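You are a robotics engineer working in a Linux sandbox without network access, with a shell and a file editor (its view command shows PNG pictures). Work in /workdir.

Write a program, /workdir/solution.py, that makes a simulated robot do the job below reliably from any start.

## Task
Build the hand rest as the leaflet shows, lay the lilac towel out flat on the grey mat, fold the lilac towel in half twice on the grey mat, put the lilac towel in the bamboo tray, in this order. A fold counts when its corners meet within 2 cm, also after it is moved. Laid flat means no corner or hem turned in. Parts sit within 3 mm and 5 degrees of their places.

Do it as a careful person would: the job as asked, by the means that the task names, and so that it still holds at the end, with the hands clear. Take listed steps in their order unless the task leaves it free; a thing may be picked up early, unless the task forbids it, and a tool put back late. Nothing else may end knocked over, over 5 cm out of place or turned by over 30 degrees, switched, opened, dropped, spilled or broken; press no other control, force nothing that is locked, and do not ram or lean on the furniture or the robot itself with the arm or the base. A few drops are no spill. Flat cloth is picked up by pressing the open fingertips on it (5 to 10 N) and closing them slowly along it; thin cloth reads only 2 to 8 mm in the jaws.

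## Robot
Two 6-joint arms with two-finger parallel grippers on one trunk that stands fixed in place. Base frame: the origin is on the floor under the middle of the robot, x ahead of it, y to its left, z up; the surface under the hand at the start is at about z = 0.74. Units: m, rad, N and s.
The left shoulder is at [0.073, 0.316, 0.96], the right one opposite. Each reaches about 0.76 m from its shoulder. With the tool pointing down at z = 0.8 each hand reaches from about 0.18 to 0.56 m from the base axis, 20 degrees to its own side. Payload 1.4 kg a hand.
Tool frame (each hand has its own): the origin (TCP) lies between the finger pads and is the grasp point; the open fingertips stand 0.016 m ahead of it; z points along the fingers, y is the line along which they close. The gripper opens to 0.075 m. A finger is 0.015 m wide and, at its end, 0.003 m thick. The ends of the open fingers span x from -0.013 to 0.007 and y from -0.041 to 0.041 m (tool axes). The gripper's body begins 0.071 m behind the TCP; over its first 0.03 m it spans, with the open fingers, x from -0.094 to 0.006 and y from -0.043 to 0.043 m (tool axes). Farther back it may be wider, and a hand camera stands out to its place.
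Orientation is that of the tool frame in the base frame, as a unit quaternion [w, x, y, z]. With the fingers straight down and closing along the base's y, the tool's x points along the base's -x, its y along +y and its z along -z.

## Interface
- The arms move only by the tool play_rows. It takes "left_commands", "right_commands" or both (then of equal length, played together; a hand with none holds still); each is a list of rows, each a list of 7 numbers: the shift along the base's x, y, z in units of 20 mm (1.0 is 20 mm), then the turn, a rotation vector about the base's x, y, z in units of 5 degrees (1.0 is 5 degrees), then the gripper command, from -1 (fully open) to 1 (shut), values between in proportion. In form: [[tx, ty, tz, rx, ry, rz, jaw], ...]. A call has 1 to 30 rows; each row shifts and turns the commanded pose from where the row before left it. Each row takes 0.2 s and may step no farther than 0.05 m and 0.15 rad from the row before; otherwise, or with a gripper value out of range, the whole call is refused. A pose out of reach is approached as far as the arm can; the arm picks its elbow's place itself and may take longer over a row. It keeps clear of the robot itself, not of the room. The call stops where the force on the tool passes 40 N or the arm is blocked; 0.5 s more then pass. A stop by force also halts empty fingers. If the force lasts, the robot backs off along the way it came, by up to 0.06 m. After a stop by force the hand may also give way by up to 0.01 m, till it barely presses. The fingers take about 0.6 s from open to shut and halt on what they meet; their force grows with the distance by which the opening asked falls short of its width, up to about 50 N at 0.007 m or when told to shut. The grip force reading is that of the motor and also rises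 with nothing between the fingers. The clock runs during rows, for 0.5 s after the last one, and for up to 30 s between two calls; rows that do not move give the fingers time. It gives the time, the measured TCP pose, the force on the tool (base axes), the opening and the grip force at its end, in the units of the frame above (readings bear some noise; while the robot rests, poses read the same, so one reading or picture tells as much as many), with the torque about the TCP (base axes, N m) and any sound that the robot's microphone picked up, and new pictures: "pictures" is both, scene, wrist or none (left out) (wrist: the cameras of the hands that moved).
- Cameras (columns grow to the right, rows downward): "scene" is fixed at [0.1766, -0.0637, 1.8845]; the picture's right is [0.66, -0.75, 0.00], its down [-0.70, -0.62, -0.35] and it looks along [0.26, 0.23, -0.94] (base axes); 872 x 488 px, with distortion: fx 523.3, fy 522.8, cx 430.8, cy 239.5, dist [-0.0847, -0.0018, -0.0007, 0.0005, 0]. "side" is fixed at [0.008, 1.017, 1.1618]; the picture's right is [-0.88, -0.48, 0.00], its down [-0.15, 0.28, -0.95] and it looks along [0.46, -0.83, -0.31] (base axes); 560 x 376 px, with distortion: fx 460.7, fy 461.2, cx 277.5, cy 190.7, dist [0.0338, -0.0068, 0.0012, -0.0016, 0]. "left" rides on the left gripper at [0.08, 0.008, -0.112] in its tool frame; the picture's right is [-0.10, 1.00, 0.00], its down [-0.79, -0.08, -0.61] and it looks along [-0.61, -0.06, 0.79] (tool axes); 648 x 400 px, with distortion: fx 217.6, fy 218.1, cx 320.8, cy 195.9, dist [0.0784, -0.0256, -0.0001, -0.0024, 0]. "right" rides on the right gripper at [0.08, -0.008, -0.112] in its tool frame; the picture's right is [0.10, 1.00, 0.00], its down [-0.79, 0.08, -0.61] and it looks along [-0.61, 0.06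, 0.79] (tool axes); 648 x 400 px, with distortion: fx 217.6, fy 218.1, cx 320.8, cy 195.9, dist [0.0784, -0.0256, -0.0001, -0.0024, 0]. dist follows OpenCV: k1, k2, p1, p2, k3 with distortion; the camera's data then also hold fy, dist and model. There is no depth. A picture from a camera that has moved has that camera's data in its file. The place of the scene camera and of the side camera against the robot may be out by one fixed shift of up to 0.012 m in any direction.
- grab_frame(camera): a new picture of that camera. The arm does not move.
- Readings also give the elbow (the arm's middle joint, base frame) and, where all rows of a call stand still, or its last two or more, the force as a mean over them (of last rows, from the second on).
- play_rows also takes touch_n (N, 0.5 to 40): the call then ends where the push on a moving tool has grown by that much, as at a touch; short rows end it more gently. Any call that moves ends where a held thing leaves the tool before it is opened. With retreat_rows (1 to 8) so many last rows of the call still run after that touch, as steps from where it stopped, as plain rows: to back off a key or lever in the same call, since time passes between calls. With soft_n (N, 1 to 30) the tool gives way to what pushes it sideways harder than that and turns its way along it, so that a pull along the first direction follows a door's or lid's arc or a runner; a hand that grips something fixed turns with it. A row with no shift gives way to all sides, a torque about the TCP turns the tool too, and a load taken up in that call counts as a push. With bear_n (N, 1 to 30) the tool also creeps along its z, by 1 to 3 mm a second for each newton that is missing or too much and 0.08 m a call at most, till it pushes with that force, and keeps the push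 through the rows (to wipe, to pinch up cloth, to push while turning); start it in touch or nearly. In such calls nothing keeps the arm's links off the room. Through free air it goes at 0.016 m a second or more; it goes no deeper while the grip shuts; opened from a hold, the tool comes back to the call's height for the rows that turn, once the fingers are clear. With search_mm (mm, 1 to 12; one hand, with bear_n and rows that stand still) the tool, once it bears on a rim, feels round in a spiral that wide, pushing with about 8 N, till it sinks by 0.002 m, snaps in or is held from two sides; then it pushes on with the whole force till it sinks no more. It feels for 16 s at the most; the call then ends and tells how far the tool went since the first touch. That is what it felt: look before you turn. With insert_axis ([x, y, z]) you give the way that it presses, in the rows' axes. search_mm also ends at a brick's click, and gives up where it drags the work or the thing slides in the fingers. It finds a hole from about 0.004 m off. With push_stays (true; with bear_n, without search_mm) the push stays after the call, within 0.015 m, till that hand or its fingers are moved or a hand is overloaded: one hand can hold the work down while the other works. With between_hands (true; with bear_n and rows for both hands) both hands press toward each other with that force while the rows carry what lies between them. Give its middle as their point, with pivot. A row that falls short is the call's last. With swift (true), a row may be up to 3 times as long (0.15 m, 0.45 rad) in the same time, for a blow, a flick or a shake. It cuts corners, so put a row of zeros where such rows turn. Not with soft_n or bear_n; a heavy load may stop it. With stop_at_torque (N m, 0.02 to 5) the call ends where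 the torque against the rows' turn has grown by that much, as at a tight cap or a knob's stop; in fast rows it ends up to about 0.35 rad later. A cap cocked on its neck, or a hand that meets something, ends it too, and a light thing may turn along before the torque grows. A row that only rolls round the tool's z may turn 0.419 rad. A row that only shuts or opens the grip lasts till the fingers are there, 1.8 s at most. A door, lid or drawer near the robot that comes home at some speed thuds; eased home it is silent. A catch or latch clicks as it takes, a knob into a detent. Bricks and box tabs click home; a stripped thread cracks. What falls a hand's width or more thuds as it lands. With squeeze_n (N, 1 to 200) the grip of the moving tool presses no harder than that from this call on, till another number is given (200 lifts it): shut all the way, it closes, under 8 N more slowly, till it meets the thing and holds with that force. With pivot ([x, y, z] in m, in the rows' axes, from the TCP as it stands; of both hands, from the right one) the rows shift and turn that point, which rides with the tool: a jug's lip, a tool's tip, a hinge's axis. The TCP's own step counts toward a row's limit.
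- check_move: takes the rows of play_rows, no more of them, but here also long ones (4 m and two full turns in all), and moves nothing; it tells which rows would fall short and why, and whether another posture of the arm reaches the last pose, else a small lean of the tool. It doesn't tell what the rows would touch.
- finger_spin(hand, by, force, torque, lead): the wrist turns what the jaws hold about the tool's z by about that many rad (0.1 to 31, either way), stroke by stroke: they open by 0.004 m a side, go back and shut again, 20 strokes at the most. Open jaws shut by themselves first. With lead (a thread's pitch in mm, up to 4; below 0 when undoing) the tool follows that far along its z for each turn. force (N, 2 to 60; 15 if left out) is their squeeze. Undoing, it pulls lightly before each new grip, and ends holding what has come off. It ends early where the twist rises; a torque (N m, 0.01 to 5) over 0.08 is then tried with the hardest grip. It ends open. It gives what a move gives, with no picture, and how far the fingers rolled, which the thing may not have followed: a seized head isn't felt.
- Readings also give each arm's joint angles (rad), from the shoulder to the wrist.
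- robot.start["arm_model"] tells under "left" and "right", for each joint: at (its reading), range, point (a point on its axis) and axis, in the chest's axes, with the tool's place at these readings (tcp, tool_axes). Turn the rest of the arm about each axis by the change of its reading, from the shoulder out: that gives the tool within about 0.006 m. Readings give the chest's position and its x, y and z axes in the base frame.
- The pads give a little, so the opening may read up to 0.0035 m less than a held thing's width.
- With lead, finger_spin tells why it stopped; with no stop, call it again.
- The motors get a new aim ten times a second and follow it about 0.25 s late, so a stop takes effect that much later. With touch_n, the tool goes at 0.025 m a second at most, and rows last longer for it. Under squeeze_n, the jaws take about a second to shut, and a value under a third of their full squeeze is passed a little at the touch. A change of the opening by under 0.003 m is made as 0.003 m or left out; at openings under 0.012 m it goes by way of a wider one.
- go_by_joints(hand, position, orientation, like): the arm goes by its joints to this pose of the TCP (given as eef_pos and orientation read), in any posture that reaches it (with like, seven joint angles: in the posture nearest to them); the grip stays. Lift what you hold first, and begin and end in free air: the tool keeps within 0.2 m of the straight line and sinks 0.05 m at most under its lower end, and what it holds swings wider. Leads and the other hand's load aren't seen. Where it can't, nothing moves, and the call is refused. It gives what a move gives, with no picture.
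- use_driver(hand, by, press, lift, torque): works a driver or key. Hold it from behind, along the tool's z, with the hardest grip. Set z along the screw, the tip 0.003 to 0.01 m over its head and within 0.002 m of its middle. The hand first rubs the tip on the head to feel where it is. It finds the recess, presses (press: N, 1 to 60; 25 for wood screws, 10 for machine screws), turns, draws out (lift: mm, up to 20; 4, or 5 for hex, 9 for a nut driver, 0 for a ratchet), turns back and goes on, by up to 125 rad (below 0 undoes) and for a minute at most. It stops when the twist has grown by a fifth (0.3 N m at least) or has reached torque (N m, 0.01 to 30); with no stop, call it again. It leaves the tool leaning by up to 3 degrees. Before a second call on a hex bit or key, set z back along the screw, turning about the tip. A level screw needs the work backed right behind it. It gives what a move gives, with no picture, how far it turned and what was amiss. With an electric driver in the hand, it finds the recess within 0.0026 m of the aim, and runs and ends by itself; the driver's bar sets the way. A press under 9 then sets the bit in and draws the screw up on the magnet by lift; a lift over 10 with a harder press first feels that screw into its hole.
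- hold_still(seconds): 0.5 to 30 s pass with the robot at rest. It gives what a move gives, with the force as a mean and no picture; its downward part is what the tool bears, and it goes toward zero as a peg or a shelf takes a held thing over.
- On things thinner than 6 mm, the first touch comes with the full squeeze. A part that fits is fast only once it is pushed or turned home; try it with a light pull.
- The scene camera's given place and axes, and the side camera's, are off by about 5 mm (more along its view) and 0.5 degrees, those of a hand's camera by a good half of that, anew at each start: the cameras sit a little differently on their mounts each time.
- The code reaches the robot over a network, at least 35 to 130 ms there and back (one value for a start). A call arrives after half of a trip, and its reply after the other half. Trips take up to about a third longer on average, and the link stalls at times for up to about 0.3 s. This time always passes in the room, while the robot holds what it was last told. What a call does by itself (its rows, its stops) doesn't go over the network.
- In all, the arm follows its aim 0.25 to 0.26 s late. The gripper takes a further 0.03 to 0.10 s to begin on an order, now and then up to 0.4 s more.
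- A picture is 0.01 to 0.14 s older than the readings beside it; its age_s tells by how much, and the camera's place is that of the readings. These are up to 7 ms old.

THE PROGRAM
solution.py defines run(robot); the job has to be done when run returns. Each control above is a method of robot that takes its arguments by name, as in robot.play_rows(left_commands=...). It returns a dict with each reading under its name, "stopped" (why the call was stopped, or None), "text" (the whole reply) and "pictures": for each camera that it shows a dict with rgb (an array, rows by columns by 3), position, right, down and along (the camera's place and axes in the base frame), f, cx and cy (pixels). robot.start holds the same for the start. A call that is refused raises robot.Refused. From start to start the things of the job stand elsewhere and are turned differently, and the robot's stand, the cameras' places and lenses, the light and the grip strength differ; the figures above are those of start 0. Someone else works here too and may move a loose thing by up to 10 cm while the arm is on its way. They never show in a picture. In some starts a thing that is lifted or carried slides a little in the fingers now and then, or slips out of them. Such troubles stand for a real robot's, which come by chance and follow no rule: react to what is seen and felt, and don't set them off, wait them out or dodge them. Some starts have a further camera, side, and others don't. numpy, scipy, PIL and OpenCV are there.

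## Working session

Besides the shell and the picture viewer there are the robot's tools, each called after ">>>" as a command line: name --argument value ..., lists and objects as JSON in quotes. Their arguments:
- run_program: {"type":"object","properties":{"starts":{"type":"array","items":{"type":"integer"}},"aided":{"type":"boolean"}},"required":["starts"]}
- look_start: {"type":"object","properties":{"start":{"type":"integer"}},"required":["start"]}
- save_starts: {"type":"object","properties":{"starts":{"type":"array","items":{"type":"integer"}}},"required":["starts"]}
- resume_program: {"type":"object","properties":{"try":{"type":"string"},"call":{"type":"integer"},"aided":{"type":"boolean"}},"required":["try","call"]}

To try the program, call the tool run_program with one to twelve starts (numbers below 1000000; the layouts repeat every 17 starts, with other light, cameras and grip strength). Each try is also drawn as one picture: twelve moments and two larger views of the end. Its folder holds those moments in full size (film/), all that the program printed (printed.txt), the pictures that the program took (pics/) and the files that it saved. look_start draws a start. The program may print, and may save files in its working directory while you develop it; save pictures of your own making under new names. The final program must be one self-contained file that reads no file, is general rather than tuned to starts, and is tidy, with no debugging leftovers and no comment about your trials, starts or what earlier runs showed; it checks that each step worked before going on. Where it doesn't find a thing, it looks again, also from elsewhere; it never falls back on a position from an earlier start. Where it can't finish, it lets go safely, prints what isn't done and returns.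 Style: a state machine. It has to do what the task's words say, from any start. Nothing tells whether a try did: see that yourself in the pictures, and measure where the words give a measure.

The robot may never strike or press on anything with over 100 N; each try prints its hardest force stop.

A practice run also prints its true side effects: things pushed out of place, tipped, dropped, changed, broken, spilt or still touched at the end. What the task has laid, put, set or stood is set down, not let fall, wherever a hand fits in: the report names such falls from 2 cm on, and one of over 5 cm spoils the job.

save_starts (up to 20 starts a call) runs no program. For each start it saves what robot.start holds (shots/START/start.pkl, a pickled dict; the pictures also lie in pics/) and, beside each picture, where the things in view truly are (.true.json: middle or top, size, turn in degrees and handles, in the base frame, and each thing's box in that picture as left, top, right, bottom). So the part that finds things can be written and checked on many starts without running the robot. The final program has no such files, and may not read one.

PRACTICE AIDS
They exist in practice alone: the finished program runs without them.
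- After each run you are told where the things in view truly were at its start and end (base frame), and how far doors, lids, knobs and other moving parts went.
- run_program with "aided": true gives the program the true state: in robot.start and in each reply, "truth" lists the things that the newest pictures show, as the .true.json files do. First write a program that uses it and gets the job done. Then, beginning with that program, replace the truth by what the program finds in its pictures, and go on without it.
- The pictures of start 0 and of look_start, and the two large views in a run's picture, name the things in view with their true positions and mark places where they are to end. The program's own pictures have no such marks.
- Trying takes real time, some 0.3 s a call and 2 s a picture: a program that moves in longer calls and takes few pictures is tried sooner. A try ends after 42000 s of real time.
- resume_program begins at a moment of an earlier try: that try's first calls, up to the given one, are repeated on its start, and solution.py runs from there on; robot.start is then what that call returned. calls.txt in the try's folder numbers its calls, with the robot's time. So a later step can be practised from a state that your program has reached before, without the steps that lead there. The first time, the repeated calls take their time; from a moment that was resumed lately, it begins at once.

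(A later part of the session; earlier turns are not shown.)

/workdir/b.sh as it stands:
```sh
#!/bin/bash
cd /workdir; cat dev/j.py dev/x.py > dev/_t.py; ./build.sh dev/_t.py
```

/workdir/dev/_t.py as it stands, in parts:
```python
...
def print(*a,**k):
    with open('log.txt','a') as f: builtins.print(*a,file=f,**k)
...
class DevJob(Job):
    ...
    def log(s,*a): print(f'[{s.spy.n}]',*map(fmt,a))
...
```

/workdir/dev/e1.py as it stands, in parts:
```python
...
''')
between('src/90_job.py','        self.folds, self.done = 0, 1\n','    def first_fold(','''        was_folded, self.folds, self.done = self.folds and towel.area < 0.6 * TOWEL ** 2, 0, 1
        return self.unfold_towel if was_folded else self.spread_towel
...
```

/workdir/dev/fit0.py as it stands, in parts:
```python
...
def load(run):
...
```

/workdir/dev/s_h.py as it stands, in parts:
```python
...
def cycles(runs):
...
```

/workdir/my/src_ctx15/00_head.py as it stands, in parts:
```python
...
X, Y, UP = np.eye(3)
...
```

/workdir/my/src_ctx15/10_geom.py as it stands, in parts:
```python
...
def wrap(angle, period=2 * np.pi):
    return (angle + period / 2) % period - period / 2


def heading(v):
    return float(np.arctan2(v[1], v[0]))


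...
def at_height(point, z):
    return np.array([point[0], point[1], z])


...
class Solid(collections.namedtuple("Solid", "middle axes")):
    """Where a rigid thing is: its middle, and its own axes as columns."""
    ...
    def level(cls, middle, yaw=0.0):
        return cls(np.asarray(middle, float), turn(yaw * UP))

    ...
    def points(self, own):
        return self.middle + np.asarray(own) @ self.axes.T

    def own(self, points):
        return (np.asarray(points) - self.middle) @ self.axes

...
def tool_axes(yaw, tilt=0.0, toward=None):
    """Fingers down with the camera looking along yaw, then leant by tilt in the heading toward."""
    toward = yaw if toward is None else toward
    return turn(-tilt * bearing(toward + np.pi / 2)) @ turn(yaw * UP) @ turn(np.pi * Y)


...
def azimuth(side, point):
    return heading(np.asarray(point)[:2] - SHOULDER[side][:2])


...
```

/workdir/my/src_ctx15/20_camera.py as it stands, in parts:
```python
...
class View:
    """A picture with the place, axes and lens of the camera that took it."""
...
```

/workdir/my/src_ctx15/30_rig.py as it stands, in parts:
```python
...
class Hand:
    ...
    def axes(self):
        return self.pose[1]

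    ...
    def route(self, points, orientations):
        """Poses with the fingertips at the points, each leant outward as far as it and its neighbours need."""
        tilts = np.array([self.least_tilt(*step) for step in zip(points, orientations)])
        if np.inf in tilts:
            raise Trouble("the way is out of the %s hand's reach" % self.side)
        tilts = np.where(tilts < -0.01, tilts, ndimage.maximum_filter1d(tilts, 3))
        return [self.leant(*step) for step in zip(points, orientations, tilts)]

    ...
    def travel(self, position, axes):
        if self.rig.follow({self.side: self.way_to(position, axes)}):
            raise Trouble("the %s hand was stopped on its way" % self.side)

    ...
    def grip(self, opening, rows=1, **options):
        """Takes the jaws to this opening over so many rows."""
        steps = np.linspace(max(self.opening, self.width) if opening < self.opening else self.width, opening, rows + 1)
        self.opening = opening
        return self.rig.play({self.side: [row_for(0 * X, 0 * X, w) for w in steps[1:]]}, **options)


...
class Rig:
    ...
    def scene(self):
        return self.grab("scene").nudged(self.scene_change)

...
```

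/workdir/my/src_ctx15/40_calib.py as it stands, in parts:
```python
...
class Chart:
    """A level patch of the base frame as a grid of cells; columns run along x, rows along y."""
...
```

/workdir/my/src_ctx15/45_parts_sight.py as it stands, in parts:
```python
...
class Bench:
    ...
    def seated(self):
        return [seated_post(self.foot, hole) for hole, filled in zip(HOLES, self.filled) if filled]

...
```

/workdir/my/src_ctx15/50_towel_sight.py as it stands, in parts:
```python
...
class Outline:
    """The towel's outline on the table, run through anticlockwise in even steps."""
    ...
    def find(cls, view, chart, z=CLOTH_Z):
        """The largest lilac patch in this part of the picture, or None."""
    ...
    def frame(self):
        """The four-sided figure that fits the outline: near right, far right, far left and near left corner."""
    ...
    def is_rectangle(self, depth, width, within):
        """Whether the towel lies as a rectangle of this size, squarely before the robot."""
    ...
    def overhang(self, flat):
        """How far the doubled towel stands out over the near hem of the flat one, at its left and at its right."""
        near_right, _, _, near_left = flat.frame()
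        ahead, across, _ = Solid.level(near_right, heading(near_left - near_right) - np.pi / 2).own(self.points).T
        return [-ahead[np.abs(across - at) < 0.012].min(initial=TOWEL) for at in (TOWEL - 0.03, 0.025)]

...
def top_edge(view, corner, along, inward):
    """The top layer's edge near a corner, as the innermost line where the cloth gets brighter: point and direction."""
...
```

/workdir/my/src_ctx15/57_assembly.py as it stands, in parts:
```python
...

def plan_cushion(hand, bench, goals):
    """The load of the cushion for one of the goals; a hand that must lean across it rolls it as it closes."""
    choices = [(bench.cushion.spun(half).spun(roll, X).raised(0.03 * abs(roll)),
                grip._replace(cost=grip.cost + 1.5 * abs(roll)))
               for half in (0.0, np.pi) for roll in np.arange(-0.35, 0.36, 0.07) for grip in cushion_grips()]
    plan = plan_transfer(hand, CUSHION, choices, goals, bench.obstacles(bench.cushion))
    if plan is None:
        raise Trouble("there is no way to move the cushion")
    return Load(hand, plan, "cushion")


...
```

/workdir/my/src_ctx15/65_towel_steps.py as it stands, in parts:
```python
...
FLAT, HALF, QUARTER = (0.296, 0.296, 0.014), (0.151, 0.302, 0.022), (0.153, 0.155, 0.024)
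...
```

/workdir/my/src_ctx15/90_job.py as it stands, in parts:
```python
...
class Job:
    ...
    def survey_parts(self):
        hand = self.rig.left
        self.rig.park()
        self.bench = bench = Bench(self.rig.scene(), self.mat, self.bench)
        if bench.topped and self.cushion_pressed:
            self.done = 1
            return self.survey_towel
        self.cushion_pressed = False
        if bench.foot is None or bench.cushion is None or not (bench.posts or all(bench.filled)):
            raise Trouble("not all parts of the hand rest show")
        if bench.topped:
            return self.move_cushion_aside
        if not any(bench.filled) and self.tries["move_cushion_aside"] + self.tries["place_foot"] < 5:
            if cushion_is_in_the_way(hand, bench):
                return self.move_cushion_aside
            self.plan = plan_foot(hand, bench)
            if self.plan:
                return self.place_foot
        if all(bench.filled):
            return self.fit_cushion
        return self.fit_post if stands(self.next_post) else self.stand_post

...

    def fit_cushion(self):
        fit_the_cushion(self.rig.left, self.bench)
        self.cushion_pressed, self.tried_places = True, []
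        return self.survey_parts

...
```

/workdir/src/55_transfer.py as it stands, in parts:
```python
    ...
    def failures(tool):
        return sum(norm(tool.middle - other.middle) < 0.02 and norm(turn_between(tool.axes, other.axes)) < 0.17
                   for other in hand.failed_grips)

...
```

```bash
cd /workdir && python3 - <<'EOF'
p='src/57_assembly.py'; t=open(p).read()
t=t.replace('''def plan_cushion(hand, bench, goals):''','''def straighten(hand, foot, post):
    """Closes the jaws loosely round a post's top from two sides, which tips it upright if it leans in its hole."""
    radial = azimuth(hand.side, post.middle)
    for yaw in radial + wrap(foot.yaw + np.array([1, -1]) * np.pi / 4 - radial, np.pi):
        hand.opening = 0.068
        hand.travel(*hand.route([post.points(0.018 * UP)], [tool_axes(yaw)])[0])
        hand.grip(0.026, rows=5)
        hand.grip(0.068)


def plan_cushion(hand, bench, goals):''')
open(p,'w').write(t)
p='src/90_job.py'; t=open(p).read()
t=t.replace('''            return self.fit_cushion
        return self.fit_post''','''            return self.straighten_posts if self.failures["fit_cushion"] else self.fit_cushion
        return self.fit_post''')
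t=t.replace('''    def fit_cushion(self):''','''    def straighten_posts(self):
        self.failures.clear()
        for post in self.bench.seated():
            straighten(self.rig.left, self.bench.foot, post)
        return self.survey_parts

    def fit_cushion(self):''')
open(p,'w').write(t)
EOF
cat > dev/x.py <<'EOF'
def run(robot):
    robot.start['time']=0; s=DevJob(robot); s.STOP=lambda n:n=='survey_towel'; s.run()
EOF
./b.sh; sed -i 's/L=open(d+.\/log.txt.).read()/L=(open(d+"\/log.txt").read() if os.path.exists(d+"\/log.txt") else "")/' dev/s_h.py; cd dev;  python3 s_h.py 081 082 084 085 086 089 090 091 092 093 | cut -c1-150
```

```text
2610 solution.py
81_59  L 58 -93 R287  49 f:the towel slipped out of the f;
81_59  L  0   6 R -4  19 |r 4.2   0   7,  0  14,  3  12 G14/17 |4.9   1  11, -1  14, -3   7 G14/12 s:a hand did not get over the to;
81_59  L 10  10 R -6  19 |r 4.2  11  14,  0  12, 11  16 G19/18 |8.4   7  17, -7  11, -5  11 G18/15 s:a hand did not get over the to;
81_59  L  1   3 R -6  19 |r 4.2  -4  12, -5  17,  3  17 G18/20 |6.8   0  14, -2  16, -1  11 G16/21 s:a hand did not get over the to;
81_60  L -3   4 R  0  15 |r 4.2  -4   5,-10   0, -3  -2 G10/13 |7.0   0   7, -7   5, -7  -2 G11/ 9 s:a hand did not get over the to;
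81_60  L-27  -1 R -4  17 
81_60  L-36  -6 R -3  21 
81_60  L-31   4 R -3  13 
81_61  L-29   7 R-31  16 
81_61  L-30 -11 R -5  18 
81_61  L 11  -1 R  0  14 |r 4.3   5   0,  2   1,  4  -2 G 5/13 |4.6   5   3,  2   2, -6 -11 G18/14 s:a hand did not get over the to;
81_61  L  1   3 R -4  20 |r 4.1   3   6, -7  -1,  0  -2 G12/16 |6.4   1   6, -6   4, -8  -9 G17/13 s:a hand did not get over the to;
81_64  L -1   7 R  2  23 |r 4.3  -1   7, -2   8,  0   1 G 8/15 |6.1   0   9, -1  11, -6  -4 G16/18 s:a hand did not get over the to;
81_64  L  3   4 R  1  17 |r 4.3   4   7, -4   3, -3   3 G 9/23 |6.8   5  10, -4  11, -7   3 G14/12 s:a hand did not get over the to;
81_64  L  2   1 R  7  17 s:a hand did not get over the to;
81_64  L -6   0 R-18  11 
81_66  L-17  13 R-13  12 
81_66  L  4   6 R-31  18 
81_66  L-14   3 R -9   8 |l 4.1 -14  -5, -8  22, -9  -4 G28/ 0 s:a hand did not get over the to;
81_66  L  0   4 R  2  10 |l 4.1  -1   3,  3  29, -5   6 G29/31 |6.0   2   0,  8  16, -6  -4 G24/24 s:a hand did not get over the to;p:the towel slippe
81_67  L-10   9 R-20  13 |l 3.9  -9   9, -7  18, 13  17 G23/25 |6.7 -10  12,-11  21,  2  15 G24/22 s:a hand did not get over the to;
81_67  L  4  11 R -3   8 |l 4.2   5  12, -2  21,  6   8 G21/29 |7.0   6  14, -1  22,  1   5 G22/17 s:a hand did not get over the to;
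81_67  L  4  11 R  0  22 |l 3.9   6   9, -2  17,  6   8 G17/23 |6.4   5   9, -5  18, -4   4 G19/19 s:a hand did not get over the to;
81_68  L-28  -1 R -6  20 
81_68  L -3  10 R -7  19 |l 4.0  -1   7, -5  23,  4  11 G24/28 |5.0   2   5, -8  20, -5   6 G22/22 s:a hand did not get over the to;
81_68  L-30   2 R -1  15 
81_68  L-32   1 R -3  18 
81_69  L  3  32 R  5  21 |r 4.3  -2  35, -8  32,-11  29 G35/19 |4.8  25  18, 21  16,  9   8 G31/32 s:a hand did not get over the to;
81_69  L293 -10 R291  -9 f:the towel slipped out of the f;
81_69  L  2  10 R  0  16 |r 4.5   5  13, -2   5,  7  -4 G17/22 |5.0   5  13, -3   5, -5  -8 G23/24 s:a hand did not get over the to;
81_69  L  1  15 R -5  18 |r 4.6   4  19, -2  13,  2  13 G19/18 |4.1  11  20,  3  13,  5  11 G23/17 s:a hand did not get over the to;
81_70  L  1   8 R -2  22 |r 4.0   1   9, -6  13,  0   4 G14/26 |6.7   1   9, -6  12, -6  -2 G14/15 s:a hand did not get over the to;
81_70  L  4   5 R 14  19 |r 4.3   3   8, -2   2,-10   2 G14/18 |4.7   8  10,  4   6,-11   1 G21/24 s:a hand did not get over the to;
81_70  L  0  -1 R -3  14 |r 4.3  -5   5, -6   8, -2   4 G10/21 |4.5  -1   8, -3  11, -5   1 G11/16 s:a hand did not get over the to;
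81_72  L-33  -3 R -3  22 
81_72  L  2   9 R -4  21 |r 3.8   2  10, -6   5,  2   6 G10/23 |6.3   2  13, -4  10, -2   4 G13/17 s:a hand did not get over the to;
81_72  L-36   1 R -8  15 
81_72  L-25   2 R -6  15 
81_73  L-26   2 R  1  22 
81_73  L -4   0 R -2  18 |r 4.5  -5   1,  0   2,  3  -2 G 9/18 |4.4  -1   5,  5   7,  0  -8 G16/14 s:a hand did not get over the to;
81_73  L-29  -6 R  1  18 
81_73  L -1   2 R -3  20 s:a hand did not get over the to;
82_71  L-25   5 R-23  10 
82_71  L  0  12 R  1  14 |l 4.0   0  10, -3  19, -4   6 G19/26 |6.7   2   9, -9  20,-11   6 G22/20 
82_71  L -3   5 R -7  17 |l 3.8  -5  10,  1  14,  4   3 G14/23 |6.1  -1  12,  4  12,  1  -1 G13/11 p:END 3;
82_77  L -4   7 R-23  19 
82_77  L -4   3 R -5  18 |r 4.3 -10  10, -7  17,  1  12 G18/21 |6.1  -5  12, -6  14, -5   6 G15/13 p:END 2;
82_78  L-18  15 R-40  23 
82_78  L  5  14 R  1  19 |r 4.2   7  16, -3  12,  2  14 G17/ 0 
82_78  L -4   7 R -5  18 |r 4.2  -5   7, -9  14,  0   9 G17/ 0 
82_78  L-10  13 R -6  17 |r 4.2 -13  13, -9  23, -4  18 G25/24 |7.1  -8  13, -4  18, -4   8 G18/21 
82_78  L  2   6 R -1  15 |r 4.2   3   6,  1  10,  5   1 G10/20 |6.3   0   6,  0   9, -4  -8 G17/18 
82_78  L -4   8 R -5  16 |r 4.2  -5  10, -4   9,  7  10 G12/18 |5.9  -1  12,  2   9,  5   6 G12/14 p:END 6;
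82_83  L -1   6 R  5   9 |l 4.2  -1   6,  7  22,  7   0 G23/28 |6.4   1   4,  8  16,  0  -6 G23/25 
82_83  L-51   4 R-11  11 
82_83  L-22   8 R  8  12 
82_83  L-27  -3 R-26  -1 
82_83  L-17   7 R -7   7 
82_83  L -3   2 R -3  11 |l 3.9  -3   3, -2  13, -1  -2 G15/22 |5.0   1   8, -2  14, -4  -2 G16/16 p:END 6;
82_84  L  7  16 R -3  18 |l 4.1   5  11,  0  13,  2   5 G13/18 |6.7  11  17,  6  19,  5   9 G20/ 0 
82_84  L  3  18 R -3  25 |l 4.1   2  13,  4  16, 11   5 G16/23 |7.5   3  13,  0  17,  0   3 G17/16 p:END 2;
82_85  L -9   7 R -4  15 |l 3.7 -10   2,  1  26,  0   8 G26/33 
82_85  L -2   5 R -6  14 |l 6.3  -5  12, -1  14,  3  10 G14/23 |4.8   1  13,  2  11, -2   5 G13/ 9 p:END 2;
82_86  L -7  11 R  3  18 |r 4.1  -7  11,  2  16,  7   3 G16/26 |7.6  -2  10,  3  16,  1   0 G16/18 
82_86  L -1  15 R  0  17 |r 4.1   0  14, -2   4,  2   0 G14/15 |6.2   1  16, -1   9, -3  -3 G19/21 
82_86  L-29  11 R -7  17 
82_86  L  0   8 R -5  17 |r 4.3   1  10,  4   7, 16  -2 G19/21 |6.2   3  10,  6  10,  5  -5 G15/15 p:END 4;
82_87  L -5   4 R  1  11 |r 4.1  -6   5,  4  12,  1  -2 G14/27 |6.1  -4   8,  6  12, -2  -9 G22/15 p:END 1;
82_89  L -5   9 R -4  17 |r 4.1  -5  11,  1  15,  6  12 G15/18 |6.4  -3  13,  1  15,  3   7 G15/14 p:END 1;
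82_90  L  0  11 R -7  14 |r 3.8  -3  12,  4  16,  9   7 G16/24 |6.2  -1  15,  4  18,  1   4 G18/10 p:END 1;
82_91  L -7   6 R -3  13 |r 4.4  -6   8, -4   3,  1  -5 G15/16 |5.3  -4   5, -4   1, -7 -15 G20/20 
82_91  L  1   4 R -2  15 |r 4.8  -1   2, -4   3, -1  -7 G10/22 |4.6   1   6,  4   3,  2 -11 G17/23 
82_91  L  0   8 R  3  15 |r 4.6   3  16,  5  -2,  2  -2 G18/24 |6.2   6  17,  4   2, -5   0 G20/20 
82_91  L -4   6 R -1  19 |r 4.6  -4  12, -1  12,  2   6 G13/19 |4.8  -2  15,  2  14, -2   2 G15/15 p:END 4;
93_136 L -2   0 R -2  11 |r 4.1  -8   5, -5   5,  0  -4 G12/16 |7.4  -4   5,  1   7, -1  -9 G16/19 
93_136 L  0   3 R -6  12 |r 4.3   0   6, -3  -1,  9  -7 G16/17 |6.7   4   5, -2   1, -1 -12 G18/19 
93_136 L  1   1 R  1  14 |r 4.3  -1   2,  0  -5,  3  -9 G12/16 |6.2   2   7,  4   4,  2  -6 G13/20 
93_136 L -5   3 R-20  11 
93_136 L-14  13 R-34  22 |r 4.1 -14  13,-12  19, 14  12 G28/29 |6.7 -10  20,-10  24, 18  14 G30/26 p:the towel does not lie in the ;p:END 5;
93_151 L-23  -6 R-31   4 
93_151 L  3   3 R -1  15 |l 4.2   0   7,  8  14,  2  -1 G16/19 |4.6   4   6, 12  11,  2  -6 G20/14 p:END 2;
93_153 L -9  -2 R  1  11 |l 3.9  -9  -2,  2  21, -3   0 G25/30 
93_153 L  0  -1 R -5  11 s:the doubled towel's edge is ou;s:the doubled towel's edge is ou;s:the doubled towel's edge is ou;
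93_153 L -1   0 R -1  12 s:the doubled towel's edge is ou;s:the doubled towel's edge is ou;s:the doubled towel's edge is ou;
93_153 L -4   1 R -1  12 |l 4.7  -4   1,  6  11,  8  -4 G15/26 |3.9  -4   2,  5   9,  1 -10 G19/20 
93_153 L -9  -1 R  0  11 |l 3.9 -10   2,  1  13,  0  -3 G16/23 |4.4  -3   2,  6   4,  0 -16 G21/19 p:END 5;
```

>>> resume_program --try "094_start165" --call 220 --aided true

```text
start 165: the program ran to its end; ended at 490 s after 148 calls; force stops 0; side effects: none; picture: runs/096_start165/film.png
truly, at the start (base frame, m): hand rest foot middle [0.419, 0.344, 0.749], turned 5.0 degrees; wrist cushion middle [0.409, 0.523, 0.76], turned 23.0 degrees; gold post middle [0.406, 0.256, 0.772], turned -168.0 degrees; gold post middle [0.286, 0.349, 0.772], turned -92.0 degrees; gold post middle [0.505, 0.264, 0.772], turned 27.0 degrees; lilac towel middle [0.383, -0.278, 0.759], its own corners [[0.479, -0.212, 0.745], [0.421, -0.321, 0.743], [0.403, -0.403, 0.743], [0.287, -0.179, 0.75]], 36% lying open; grey mat top [0.462, 0.05, 0.741], turned -90.0 degrees; tray top [0.627, -0.28, 0.745], turned -90.0 degrees
truly, at the end (base frame, m): hand rest foot middle [0.437, 0.399, 0.749], turned 5.0 degrees; wrist cushion middle [0.438, 0.398, 0.821], turned 5.0 degrees; gold post middle [0.507, 0.406, 0.779], turned -149.0 degrees; gold post middle [0.438, 0.399, 0.779], turned -92.0 degrees; gold post middle [0.368, 0.393, 0.779], turned 44.0 degrees; lilac towel middle [0.383, -0.278, 0.759], its own corners [[0.479, -0.212, 0.745], [0.421, -0.321, 0.743], [0.403, -0.403, 0.743], [0.287, -0.179, 0.75]], 36% lying open; grey mat top [0.462, 0.05, 0.741], turned -90.0 degrees; tray top [0.627, -0.28, 0.745], turned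 -90.0 degrees
```

```bash
cd /workdir && cut -c1-200 runs/096_start165/log.txt | grep -v '^\[.*\] pressed s' | awk 'NR<14 || !/^     T/' | head -90
```

```text
== find_the_mat call 0 t=0 real=0
== calibrate_arms call 1 t=0 real=1
[22] cal left 10 0.95 0.988
[43] cal right 10 0.95 0.991
== survey_parts call 43 t=366.8 real=53
   s1 ([True, True, True], [])
     T st foot(444 408 749)y5t0 cushion(416 532 760)y23t0 (513 415 780)t0 (444 409 780)t0 (371 398 781)t11
== fit_cushion call 44 t=366.8 real=55
[46] share foot 0.979 (3 2 0)
[46] foot <446.7 410.4 749.4 | 0.1 -0.0 5.2>
[47] foot s2 l p=(420 405 826) w=74.9
     T st foot(444 408 749)y5t0 cushion(416 532 760)y23t0 (513 415 780)t0 (444 409 780)t0 (371 398 781)t11
[49] share cushion 1 (2 3 -1)
[49] cushion <417.9 534.9 759.1 | 0.1 -0.2 23.2> 1 plan(from <415.9 531.7 760.1 | 0.0 -0.0 23.3> to <443.9 408.6 821.6 | 0.0 -0.0 5.1> lift 0.09 cost 0.00 w 0.053)
[50] cushion s3 l p=(387 521 807) w=74.9
[55] took s4 l p=(413 534 746) w=50.4
[58] carried s5 l p=(442 424 836) w=50.4
[64] rim 0.00109
[71] pressed 0.00113 (-6 -3 1)
[79] rim -0.000562
[84] pressed 0.00132 (-8 -3 1)
[91] rim 0.000672
[99] pressed 0.00129 (-6 -3 1)
[107] rim -0.000183
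[113] pressed 0.00114 (-4 -3 1)
[121] rim -0.000314
[127] pressed 0.00152 (-7 -1 2)
[135] rim 3.66e-06
[143] pressed -0.00423 (2 -2 -4)
== survey_parts call 146 t=486.7 real=208
   s12 ([True, True, True], [])
```

```bash
cd /workdir && cat > dev/x.py <<'EOF'
def run(robot):
    robot.start['time']=0; s=DevJob(robot); s.STOP=lambda n:n=='survey_towel'; s.failures['fit_cushion']=1; s.run()
EOF
./b.sh; cat dev/t_rep.py; cat dev/vis.py | head -50
```

```text
2610 solution.py
from t_un import *
def nums(run): return [('%03d'%n) for n in sorted(int(os.path.basename(f).split('_')[0]) for f in glob.glob(f'/workdir/runs/{run}/pics/*_scene.png'))]
def setup(run):
    v=pic(run,nums(run)[1]); mat,ch=find_mat(v); g=mat_colour([v.nudged(ch)],mat)
    def get(n):
        v=pic(run,n); v.grey=g; return v.nudged(ch)
    return mat,get
if __name__=='__main__':
  for run in sys.argv[1:]:
    mat,get=setup(run); flat=None; oh=[0,0]; print('\n##',run,end='')
    for n in nums(run)[6:]:
        v=get(n); t=Outline.find(v,Chart(mat[:2] + [-0.32, -0.65], mat[:2] + [0.42, 0.35], 0.002))
        if t.is_rectangle(*FLAT): flat=t; print(f'\n{n} F',end=' ')
        elif t.is_rectangle(*HALF) and flat: oh=t.overhang(flat); print(f'{n} H {oh[0]*1e3:.0f},{oh[1]*1e3:.0f}',end=' ')
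        elif t.is_rectangle(*QUARTER):
            tr=t.middle[1]<mat[1]-0.2; c=OpenCorner(v,t.middle,TRAY_Z if tr else MAT_Z); b=c.bottom_reckoned(oh[0])
            print(n,'T' if tr else 'Q',f'{c.gap(b)*1e3:.0f}',*(['[%.0f %.0f]'%tuple(1e3*np.array(u)) for u in [*c.upper[1::2],b]] if tr else []),end=' ')
        else: print('.',end='')
import sys; sys.path.insert(0,'/workdir')
from lib import *
import pickle,glob,os
np.set_printoptions(precision=3,suppress=True,linewidth=200)
def load(f):
    t=pickle.load(open(f,'rb')); img,pos,ax,lens,hid,tw,mat,tmat=t[:8]
    v=View(img.astype(np.float32),pos,ax,lens,np.unpackbits(hid)[:img.shape[0]*img.shape[1]].reshape(img.shape[:2])>0,t[8] if len(t)>8 else None)
    return v,tw,mat,tmat
def show(v,ch,o,W,z=0.745,marks=(),tag=''):
    d,sh=ch.drawn(v,z); d[~sh]*=0.4; k=W/max(ch.shape)
    g=np.log(0.45)/np.log(d.mean()/255); im=cv2.resize((255*(d/255)**min(g,1)).astype(np.uint8)[:,:,::-1].transpose(1,0,2)[::-1,::-1].copy(),None,fx=k,fy=k)
    P=lambda p:tuple(int(round(x)) for x in ((np.array(ch.shape)-0.5-ch.cells(p)[::-1])*k-0.5))
    if o:
        for p in o.points[::2]: cv2.circle(im,P(p),0,(0,255,255),1)
        for c in o.corners():
            cv2.line(im,P(c.tip),P(c.tip+0.02*c.inward),(0,0,255),1); cv2.putText(im,f'{c.score*100:.0f}',P(c.tip-0.012*c.inward),0,0.45,(0,0,255),1)
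    for p in marks: cv2.circle(im,P(p),4,(0,255,0),1)
    out=np.zeros((W,W,3),np.uint8); out[:im.shape[0],:im.shape[1]]=im[:W,:W]; cv2.putText(out,tag,(3,14),0,0.45,(0,255,0),1); return out
def sheet(ims,cols):
    while len(ims)%cols: ims.append(ims[0]*0)
    cv2.imwrite('/workdir/my/a.png',np.vstack([np.hstack(ims[i:i+cols]) for i in range(0,len(ims),cols)]))
def loadT(f):
    v,tw,mat,tmat=load(f); T=pickle.load(open(f,'rb'))[9]; mine=lambda p:placed(np.array(p)-tmat[:3],mat)
    P={n:Solid.level(mine(T[n]['centre']),np.radians(T[n]['yaw'])+mat[3]) for n in ('hand rest foot','wrist cushion') if n in T}
    P['posts']=[Solid.level(mine(t['centre'])) for t in T['posts'] if t['tilt']<20]; P['lying']=[mine(t['centre']) for t in T['posts'] if t['tilt']>=20]
    return v,P,mat
def overlay(v,pts,centre,half,W,tag=''):
    k=W/(2*half); c=np.array(centre).round(); M=np.array([[k,0,-k*(c[0]-half)],[0,k,-k*(c[1]-half)]])
    im=cv2.warpAffine(v.image[:,:,::-1],M,(W,W),flags=cv2.INTER_CUBIC).clip(0,255); g=np.log(0.45)/np.log(max(im.mean(),20)/255); im=(255*(im/255)**min(g,1)).astype(np.uint8)
    for p in pts:
        px=v.pixels(p)
        for q in px[v.shows(px)]: cv2.circle(im,tuple((M@np.r_[q,1]*16).round().astype(int).tolist()),14,(255,0,0),-1,cv2.LINE_AA,4)
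    im=np.ascontiguousarray(im[::-1,::-1]); cv2.putText(im,tag,(3,14),0,0.45,(0,255,0),1); return im
```

>>> resume_program --try "094_start165" --call 220 --aided true

```text
start 165: the program ran to its end; ended at 454 s after 95 calls; force stops 0; side effects: none; picture: runs/097_start165/film.png
truly, at the start (base frame, m): hand rest foot middle [0.419, 0.344, 0.749], turned 5.0 degrees; wrist cushion middle [0.409, 0.523, 0.76], turned 23.0 degrees; gold post middle [0.406, 0.256, 0.772], turned -168.0 degrees; gold post middle [0.286, 0.349, 0.772], turned -92.0 degrees; gold post middle [0.505, 0.264, 0.772], turned 27.0 degrees; lilac towel middle [0.383, -0.278, 0.759], its own corners [[0.479, -0.212, 0.745], [0.421, -0.321, 0.743], [0.403, -0.403, 0.743], [0.287, -0.179, 0.75]], 36% lying open; grey mat top [0.462, 0.05, 0.741], turned -90.0 degrees; tray top [0.627, -0.28, 0.745], turned -90.0 degrees
truly, at the end (base frame, m): hand rest foot middle [0.437, 0.399, 0.749], turned 5.0 degrees; wrist cushion middle [0.436, 0.399, 0.821], turned 5.0 degrees; gold post middle [0.506, 0.405, 0.779], turned -148.0 degrees; gold post middle [0.437, 0.4, 0.779], turned -91.0 degrees; gold post middle [0.367, 0.393, 0.779], turned 47.0 degrees; lilac towel middle [0.383, -0.278, 0.759], its own corners [[0.479, -0.212, 0.745], [0.421, -0.321, 0.743], [0.403, -0.403, 0.743], [0.287, -0.179, 0.75]], 36% lying open; grey mat top [0.462, 0.05, 0.741], turned -90.0 degrees; tray top [0.627, -0.28, 0.745], turned -90.0 degrees
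```

```bash
cd /workdir && cut -c1-200 runs/097_start165/log.txt | sed -n 5,30p; cd dev; time python3 t_rep.py $(cd ../runs; ls -d 094_*) | cut -c1-130
```

```text
== survey_parts call 43 t=366.6 real=50
   s1 ([True, True, True], [])
     T st foot(444 408 749)y5t0 cushion(416 532 760)y23t0 (513 415 780)t0 (444 409 780)t0 (371 398 781)t11
== straighten_posts call 44 t=366.6 real=52
== survey_parts call 62 t=411.0 real=79
   s2 ([True, True, True], [])
     T st foot(444 408 749)y5t0 cushion(416 532 760)y23t0 (513 415 780)t0 (444 409 780)t0 (374 402 780)t0
== fit_cushion call 64 t=415.1 real=83
[66] share foot 0.971 (3 1 -0)
[66] foot <446.9 409.8 748.7 | 0.1 0.0 5.1>
[67] foot s3 l p=(420 406 827) w=74.6
     T st foot(444 408 749)y5t0 cushion(416 532 760)y23t0 (513 415 780)t0 (444 409 780)t0 (374 402 780)t0
[69] share cushion 1 (3 3 -2)
[69] cushion <418.6 534.2 758.2 | 0.1 -0.1 23.1> 1 plan(from <415.6 531.5 760.1 | 0.0 -0.0 23.3> to <443.8 408.4 821.6 | 0.1 -0.0 5.2> lift 0.09 cost 0.00 w 0.053)
[70] cushion s4 l p=(386 519 805) w=74.6
     T st foot(444 408 749)y5t0 cushion(416 532 760)y23t0 (513 415 780)t0 (444 409 780)t0 (374 402 780)t0
[75] took s5 l p=(414 533 746) w=50.4
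     T st foot(444 408 749)y5t0 cushion(416 532 760)y23t0 (513 415 780)t0 (444 409 780)t0 (374 402 780)t0
[78] carried s6 l p=(441 424 837) w=50.4
     T st foot(444 408 749)y5t0 cushion(443 422 850)y5t0 (513 415 780)t0 (444 409 780)t0 (374 402 780)t0
[82] rim 0.000345
[90] pressed -0.00213 (-1 -1 -2)
[91] pressed s7 l p=(441 409 805) w=55.7
     T st foot(444 408 749)y5t0 cushion(443 407 821)y5t0 (513 415 779)t0 (444 408 780)t0 (373 402 779)t1
== survey_parts call 93 t=450.4 real=120
   s8 ([True, True, True], [])

## 094_start160....
240 F 260 H 16,7 277 Q 29 ....
393 F 413 H 16,6 430 Q 15 447 T 15 [4 5] [11 -8] [15 1] ..
504 F 523 H 16,7 539 Q 20 555 T 12 [-4 0] [3 -5] [7 5] 
## 094_start161....
236 F 256 H 16,5 273 Q 22 290 T 17 [2 -10] [7 -16] [14 -3] 306 T 17 [2 -8] [8 -15] [13 -3] ...
384 F 
402 F 421 H 2,8 437 Q 23 453 T 20 [-7 2] [4 -15] [-4 -2] .
493 F 512 H 12,7 528 Q 14 544 T 17 [3 -1] [13 -12] [10 1] .
583 F 602 H 4,7 618 Q 13 634 T 18 [-1 -12] [3 -18] [2 -13] .
671 F 690 H 7,13 706 Q 22 722 T 17 [1 -9] [8 -16] [4 -5] ..
780 F 799 H 17,22 .
836 F 855 H 10,8 871 Q 25 887 T 16 [2 -7] [8 -14] [7 -2] 
## 094_start162....
230 F 250 H 6,12 267 Q 28 .
316 F 
335 F 355 H 3,32 .
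393 F 412 H 11,11 428 Q 14 445 T 13 [-1 -6] [4 -12] [6 -4] 
## 094_start163....
235 F 255 H 14,9 272 Q 22 289 T 17 [0 1] [8 -14] [9 2] ..
351 F 371 H 10,4 388 Q 18 405 T 15 [-2 2] [5 -3] [3 12] 
## 094_start164........
293 F 324 H 10,6 341 Q 22 369 T 21 [-17 -5] [-12 -11] [-13 -17] .
409 F 428 H 3,8 445 Q 33 ..
512 F 531 H 1,6 547 Q 31 .
582 F 612 H 11,8 628 Q 28 644 T 29 [-1 -12] [19 -22] [5 -6] .
682 F 701 H 0,10 717 Q 18 744 T 17 [2 5] [16 -5] [5 3] .
782 F 812 H 10,4 828 Q 33 .
863 F 882 H 2,6 898 Q 26 914 T 24 [3 -8] [15 -19] [6 -8] .
952 F 982 H 25,10 ...
1053 F 1072 H 12,3 1088 Q 25 1104 T 31 [2 -12] [18 -25] [8 -10] .
1142 F 1161 H 2,8 1177 Q 24 1193 T 22 [1 -3] [13 -18] [4 -9] ..
1249 F 1268 H 7,5 1284 Q 24 1300 T 21 [5 -5] [17 -13] [8 4] .
1338 F 1368 H 10,6 1384 Q 24 1400 T 20 [-16 -6] [-7 -19] [-11 -12] 1415 T 20 [-17 -8] [-10 -17] [-12 -15] .
1462 F .
1512 F 1531 H 17,6 1547 Q 23 1563 T 28 [1 -10] [16 -23] [13 -9] .
1623 F 1642 H 5,6 1658 Q 30 ..
1722 F 1752 H 9,6 1768 Q 29 1780 Q 30 ....
1879 F 1920 H 10,20 .
1955 F 1974 H 2,5 1990 Q 33 .
2025 F 2044 H 14,6 2060 Q 26 2087 T 31 [-0 -4] [21 -23] [9 -8] 
## 094_start165....
319 F 339 H 11,7 343 H 13,7 347 H 12,7 351 H 13,7 .
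388 F 409 H 2,3 427 Q 27 444 T 35 [-6 2] [25 -16] [-3 -4] .
482 F 502 H 2,14 519 Q 34 533 Q 33 ....
657 F 677 H 10,10 694 Q 18 710 T 21 [-1 -16] [4 -21] [5 -14] ..
766 F 786 H 4,7 803 Q 39 ....
902 F 922 H 14,6 939 Q 29 ..
1004 F 1024 H 14,6 1041 Q 24 1057 T 22 [0 -12] [11 -20] [9 -12] ..
1115 F 1134 H 5,4 1151 Q 22 1167 T 15 [-3 -5] [6 -14] [-0 -7] .
1204 F 1224 H 4,7 1241 Q 20 1257 T 20 [1 -11] [11 -17] [4 -15] .
1294 F 
1314 F 
1332 F 1352 H 11,6 1369 Q 26 1385 T 20 [-1 -6] [12 -16] [5 -6] ..
1454 F 1474 H 13,4 1491 Q 25 1507 T 21 [-4 -8] [10 -18] [3 -9] .
1544 F 1564 H 5,8 1581 Q 19 1597 T 18 [-3 -11] [3 -18] [0 -11] 
## 094_start166....
234 F 254 H 13,4 271 Q 30 .
309 F 329 H 6,14 346 Q 36 359 Q 29 ...
447 F 466 H 9,7 482 Q 31 494 Q 25 ...
604 F 
623 F 642 H 10,4 658 Q 23 674 T 19 [2 -13] [8 -18] [7 -3] ..
732 F 752 H 0,3 768 Q 33 781 Q 33 ...
866 F 885 H 1,9 901 Q 24 917 T 18 [3 -8] [9 -16] [6 -4] ....
999 F 1019 H 24,8 ..
1074 F 1093 H 4,3 1109 Q 29 ..
1164 F 1184 H 17,4 1200 Q 23 1216 T 20 [1 -5] [11 -16] [12 -1] ...
1293 F 1312 H 2,13 1328 Q 28 ..
1384 F 1403 H 1,8 1419 Q 28 1435 T 20 [0 5] [10 -13] [3 3] ..
1492 F 1511 H 15,6 1527 Q 31 ...
1601 F 1620 H 8,4 1636 Q 21 1652 T 19 [2 -4] [11 -15] [5 -3] 
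## 094_start167.....
245 F 266 H 14,6 283 Q 20 300 T 17 [-2 -10] [4 -17] [7 -3] 316 T 14 [-3 -7] [3 -12] [6 2] .
366 F 386 H 8,33 398 H 5,33 418 H -9,-1 439 H -6,-3 
470 F 490 H 10,5 506 Q 19 522 T 19 [-0 -8] [9 -17] [5 -4] ..
581 F 601 H 19,-1 617 Q 17 633 T 34 [-13 15] [13 -2] [1 30] ..
691 F 711 H 19,6 727 Q 25 743 T 22 [-2 6] [9 -6] [12 15] 
## 094_start168........
312 F 333 H 27,42 348 H 26,42 
368 F 389 H 14,5 405 Q 23 422 T 23 [4 -17] [9 -22] [13 -10] .
460 F 480 H 23,25 ..
536 F 
541 F 
546 F 
551 F 
565 F 
570 F 
575 F 
580 F ...
652 F 
657 F 
662 F 
667 F ......
793 F 813 H 7,17 829 Q 25 845 T 26 [2 -13] [7 -18] [5 7] .
882 F 902 H 11,2 918 Q 22 945 T 17 [3 -1] [9 -6] [9 11] 
## 094_start169.....
252 F 273 H 22,29 ..
345 F 366 H 7,2 407 H 7,0 .......
559 F 579 H 5,6 595 Q 28 611 T 18 [7 -11] [11 -15] [10 1] .
650 F 670 H 31,5 .
706 F 726 H 6,2 742 Q 22 758 T 21 [-21 -3] [-14 -11] [-18 3] .
797 F 817 H 8,8 ..
880 F 900 H 4,1 916 Q 24 932 T 14 [-9 -8] [-6 -12] [-6 -9] 
## 094_start170....
239 F 261 H 17,8 279 Q 20 296 T 20 [1 -9] [10 -17] [13 3] ..
357 F 378 H 17,4 394 Q 27 411 T 19 [1 -13] [7 -17] [13 -11] ..
472 F 492 H 17,4 509 Q 18 525 T 19 [0 -13] [5 -19] [12 -2] ...
601 F 621 H 17,6 638 Q 25 654 T 20 [-4 -6] [9 -18] [8 2] ..
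722 F 742 H 17,6 758 Q 19 774 T 23 [1 -17] [5 -22] [12 -12] ..
842 F 862 H 11,8 879 Q 19 895 T 23 [0 0] [16 -17] [6 -3] ..
952 F 972 H 8,7 999 Q 29 ......
1126 F 1146 H 24,36 ..
1200 F 1220 H 17,10 1247 Q 27 1263 T 23 [-2 -6] [9 -21] [10 -5] .
1302 F 1322 H 23,4 ..
1377 F 1397 H 19,15 1414 Q 21 1430 T 19 [-4 -12] [1 -19] [9 -9] ..
1487 F 1507 H 13,5 1524 Q 22 1540 T 17 [-8 -4] [-2 -11] [0 6] 
## 094_start171.....
253 F 274 H 3,15 291 Q 26 308 T 22 [1 1] [13 -18] [4 1] ..
367 F 388 H 21,26 ..
456 F 476 H 6,14 492 Q 33 .
526 F 546 H 11,23 .
580 F 600 H 6,13 616 Q 24 632 T 21 [-13 -9] [-4 -21] [-10 -11] .
669 F 689 H 5,16 705 Q 31 ...
787 F 807 H 43,15 ..
859 F 879 H 11,9 895 Q 22 911 T 14 [-8 -7] [-2 -14] [-2 -0] 
real	0m57.749s
user	0m50.912s
sys	0m6.319s
```

```bash
cd /workdir/dev && cat > t_lr.py <<'EOF'
from s_h import *
def outl(d,k):
    f=glob.glob(f'{d}/s{k:03d}_*scene.pkl')
    if not f: return None
    v,tw,mat,tmat=load(f[0]); return v,Outline.find(v,Chart(mat[:2] + [-0.32, -0.65], mat[:2] + [0.42, 0.35], 0.002))
def data(runs):
    for r in cycles(runs):
        if 'f' not in r or 'ffolded' not in r: continue
        L=open(r['d']+'/log.txt').read().split(f"== first_fold call {r['call']} ")[0]
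        k=int(re.findall(r'\n   s(\d+) area',L)[-1]); a=outl(r['d'],k); b=outl(r['d'],r['fpic'])
        if a and b and b[1].is_rectangle(*HALF): yield r,a,b
if __name__=='__main__':
    D=[(r,a[1].__dict__,(b[0].image.astype(np.uint8),b[0].position,b[0].axes,b[0].lens,b[0].grey),b[1].__dict__) for r,a,b in data(sys.argv[1:])]
    pickle.dump(D,open('/workdir/my/lr.pkl','wb')); print(len(D))
EOF
time python3 t_lr.py 079 080 081 082 093; ls ../runs | cut -d_ -f1 | uniq -c | tail -30 | tr '\n' ' '; df -h /workdir | tail -1
```

```text
137
      1 068       1 069       1 070       1 071       1 072       1 073      12 074       1 075       1 076       1 077       1 078      12 079      12 080      12 081      12 082       1 083       1 084       1 085       1 086      12 087       6 088       1 089       1 090       1 091      12 092       3 093      12 094       1 095       1 096       1 097 /dev/vda        252G   20G   62G  25% /
real	0m18.923s
user	0m15.940s
sys	0m2.986s
```

```bash
cd /workdir/dev && cat > t_lr2.py <<'EOF'
from vis import *
def O(d): o=Outline.__new__(Outline); o.__dict__.update(d); return o
def items():
    for r,a,v,b in pickle.load(open('/workdir/my/lr.pkl','rb')):
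        yield r,O(a),View(v[0].astype(np.float32),*v[1:4],np.zeros(v[0].shape[:2],bool),v[4]),O(b)
if __name__=='__main__':
  M=[]
  for r,flat,v,half in items():
    nr,fr,fl,nl=flat.frame(); F=Solid.level(nr,heading(nl-nr)-np.pi/2); c=r['f']
    a0,c0,_=F.own(flat.points).T; a,cc,_=F.own(half.points).T
    side=lambda a,c,s:np.median(c[(np.abs(a-0.025)<0.012)&(s*(c-0.15)>0)])
    l=side(a,cc,1)-side(a0,c0,1); rr=side(a,cc,-1)-side(a0,c0,-1)
    ahead,left=F.axes[:,0],F.axes[:,1]
    p,d=top_edge(v,at_height(nr,0.751)+0.004*ahead+0.005*left,ahead,left); R=(p-nr)@left; R2=(p+0.025*d-nr)@left-side(a,cc,-1)
    p,d=top_edge(v,at_height(nl,0.751)+0.004*ahead+0.01*left,ahead,-left); L2=(p-nl)@left
    oh=half.overhang(flat)
    M.append([(c[1]-c[0])[1],(c[2]-c[3])[1],(c[1]-c[0])[0],(c[2]-c[3])[0],*(1e3*np.array([l,rr,L2,R,R2,*oh]))])
    if len(sys.argv)>1: print(r['name'],np.round(M[-1]).astype(int))
  M=np.array(M); ok=(M[:,2]>-18)&(M[:,3]>-18); print(ok.mean())
  for t,ks in ((0,(4,6)),(1,(7,8)),(2,(9,)),(3,(10,))):
    for k in ks:
        e=M[ok,k]-M[ok,t]*(1 if t<2 else -1); print(t,k,'true sd %.1f'%M[ok,t].std(),'err',np.percentile(e,[5,16,50,84,95]).round(1),'corr %.2f'%np.corrcoef(M[ok,k],M[ok,t])[0,1])
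EOF
python3 t_lr2.py; python3 t_lr2.py v | tail -50
```

```text
0.7883211678832117
0 4 true sd 5.2 err [-1.5  0.9  3.1  7.   8.7] corr 0.74
0 6 true sd 5.2 err [-4.6 -2.   1.   5.   7.6] corr 0.56
1 7 true sd 5.4 err [-12.6  -9.   -4.    1.    8.7] corr 0.53
1 8 true sd 5.4 err [-11.5  -9.3  -4.7  -0.8   5.5] corr 0.48
2 9 true sd 6.4 err [-0.3  1.8  6.5 11.2 17.8] corr -0.60
3 10 true sd 4.7 err [-2.8  0.2  4.   8.4 16.3] corr -0.25
82_71 [  5  10 -25 -23   6   0   3   1   1  27  28]
82_71 [12 14  0  1 15 -2 12 13  9  9  5]
82_71 [ 5 17 -3 -7 12 -1 11 16 13 12 -1]
82_77 [  7  19  -4 -23   8   1   7  16  14   7  25]
82_77 [ 3 18 -4 -5  9  1 11 17 10 13  5]
82_78 [ 15  23 -18 -40  12   0  16  18  15  24  44]
82_78 [14 19  5  1 10  0  9 10  9 11  6]
82_78 [ 7 18 -4 -5 11  0  9 13 13  2  7]
82_78 [ 13  17 -10  -6  14   0  13  14  13  17   8]
82_78 [ 6 15  2 -1 10  0  5 22 16  8  5]
82_78 [ 8 16 -4 -5 10  0  9 14 14  9  2]
82_83 [ 6  9 -1  5  8  0  5 -2  0  6  9]
82_83 [  8  12 -22   8  11   1   2  10  13  27   7]
82_83 [ -3  -1 -27 -26   0  -5  -3   0   2  28  27]
82_83 [  7   7 -17  -7  14  -2  11  10  12  28  15]
82_83 [ 2 11 -3 -3 14 -4 12  7  6  3  8]
82_84 [16 18  7 -3 19  0 20 20 13  2  0]
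82_84 [18 25  3 -3 18 -2 18 13 14  4  8]
82_85 [ 7 15 -9 -4  8  0  5  6  7 14  7]
82_85 [ 5 14 -2 -6 14 -1 12 10 10 12  4]
82_86 [11 18 -7  3 13  1  9 -2  1  6 15]
82_86 [15 17 -1  0 16 -2 15  9  7 10  3]
82_86 [ 11  17 -29  -7   9  -1   8   2   3  32   9]
82_86 [ 8 17  0 -5 11 -1  7 -2  2  6 12]
82_87 [ 4 11 -5  1  8  0  7 11  7 14  7]
82_89 [ 9 17 -5 -4 10  0  9 12  7 16 10]
82_90 [11 14  0 -7 14 -2 14 15 11 10  9]
82_91 [ 6 13 -7 -3  8  0  4 10  6 14  4]
82_91 [ 4 15  1 -2 12  0 10 10 11  6  3]
82_91 [ 8 15  0  3 10  0  6 14 13  3 11]
82_91 [ 6 19 -4 -1 11 -2 11 15 12 13  3]
93_136 [ 0 11 -2 -2  4  1  5 30 33 16  4]
93_136 [ 3 12  0 -6  6 -1  5  1  0  2 12]
93_136 [ 1 14  1  1  4  0  7 43 39  2  2]
93_136 [  3  11  -5 -20   3   1   2   1   1   7  24]
93_136 [ 13  22 -14 -34  14   0  17   0   0  18  40]
93_151 [ -6   4 -23 -31   1  -4  -7  -4   3  20  38]
93_151 [ 3 15  3 -1  9 -1  7 10  6 15  4]
93_153 [-2 11 -9  1  4  0 -1  1  2 13  5]
93_153 [-1 11  0 -5  6 -1  7  4  3 16  6]
93_153 [ 0 12 -1 -1  5  0  7 -1  1 15  8]
93_153 [ 1 12 -4 -1  4 -1  0 -2  1  5  6]
93_153 [-1 11 -9  0  2  0 -2  0  2 17  4]
0.7883211678832117
0 4 true sd 5.2 err [-1.5  0.9  3.1  7.   8.7] corr 0.74
0 6 true sd 5.2 err [-4.6 -2.   1.   5.   7.6] corr 0.56
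1 7 true sd 5.4 err [-12.6  -9.   -4.    1.    8.7] corr 0.53
1 8 true sd 5.4 err [-11.5  -9.3  -4.7  -0.8   5.5] corr 0.48
2 9 true sd 6.4 err [-0.3  1.8  6.5 11.2 17.8] corr -0.60
3 10 true sd 4.7 err [-2.8  0.2  4.   8.4 16.3] corr -0.25
```

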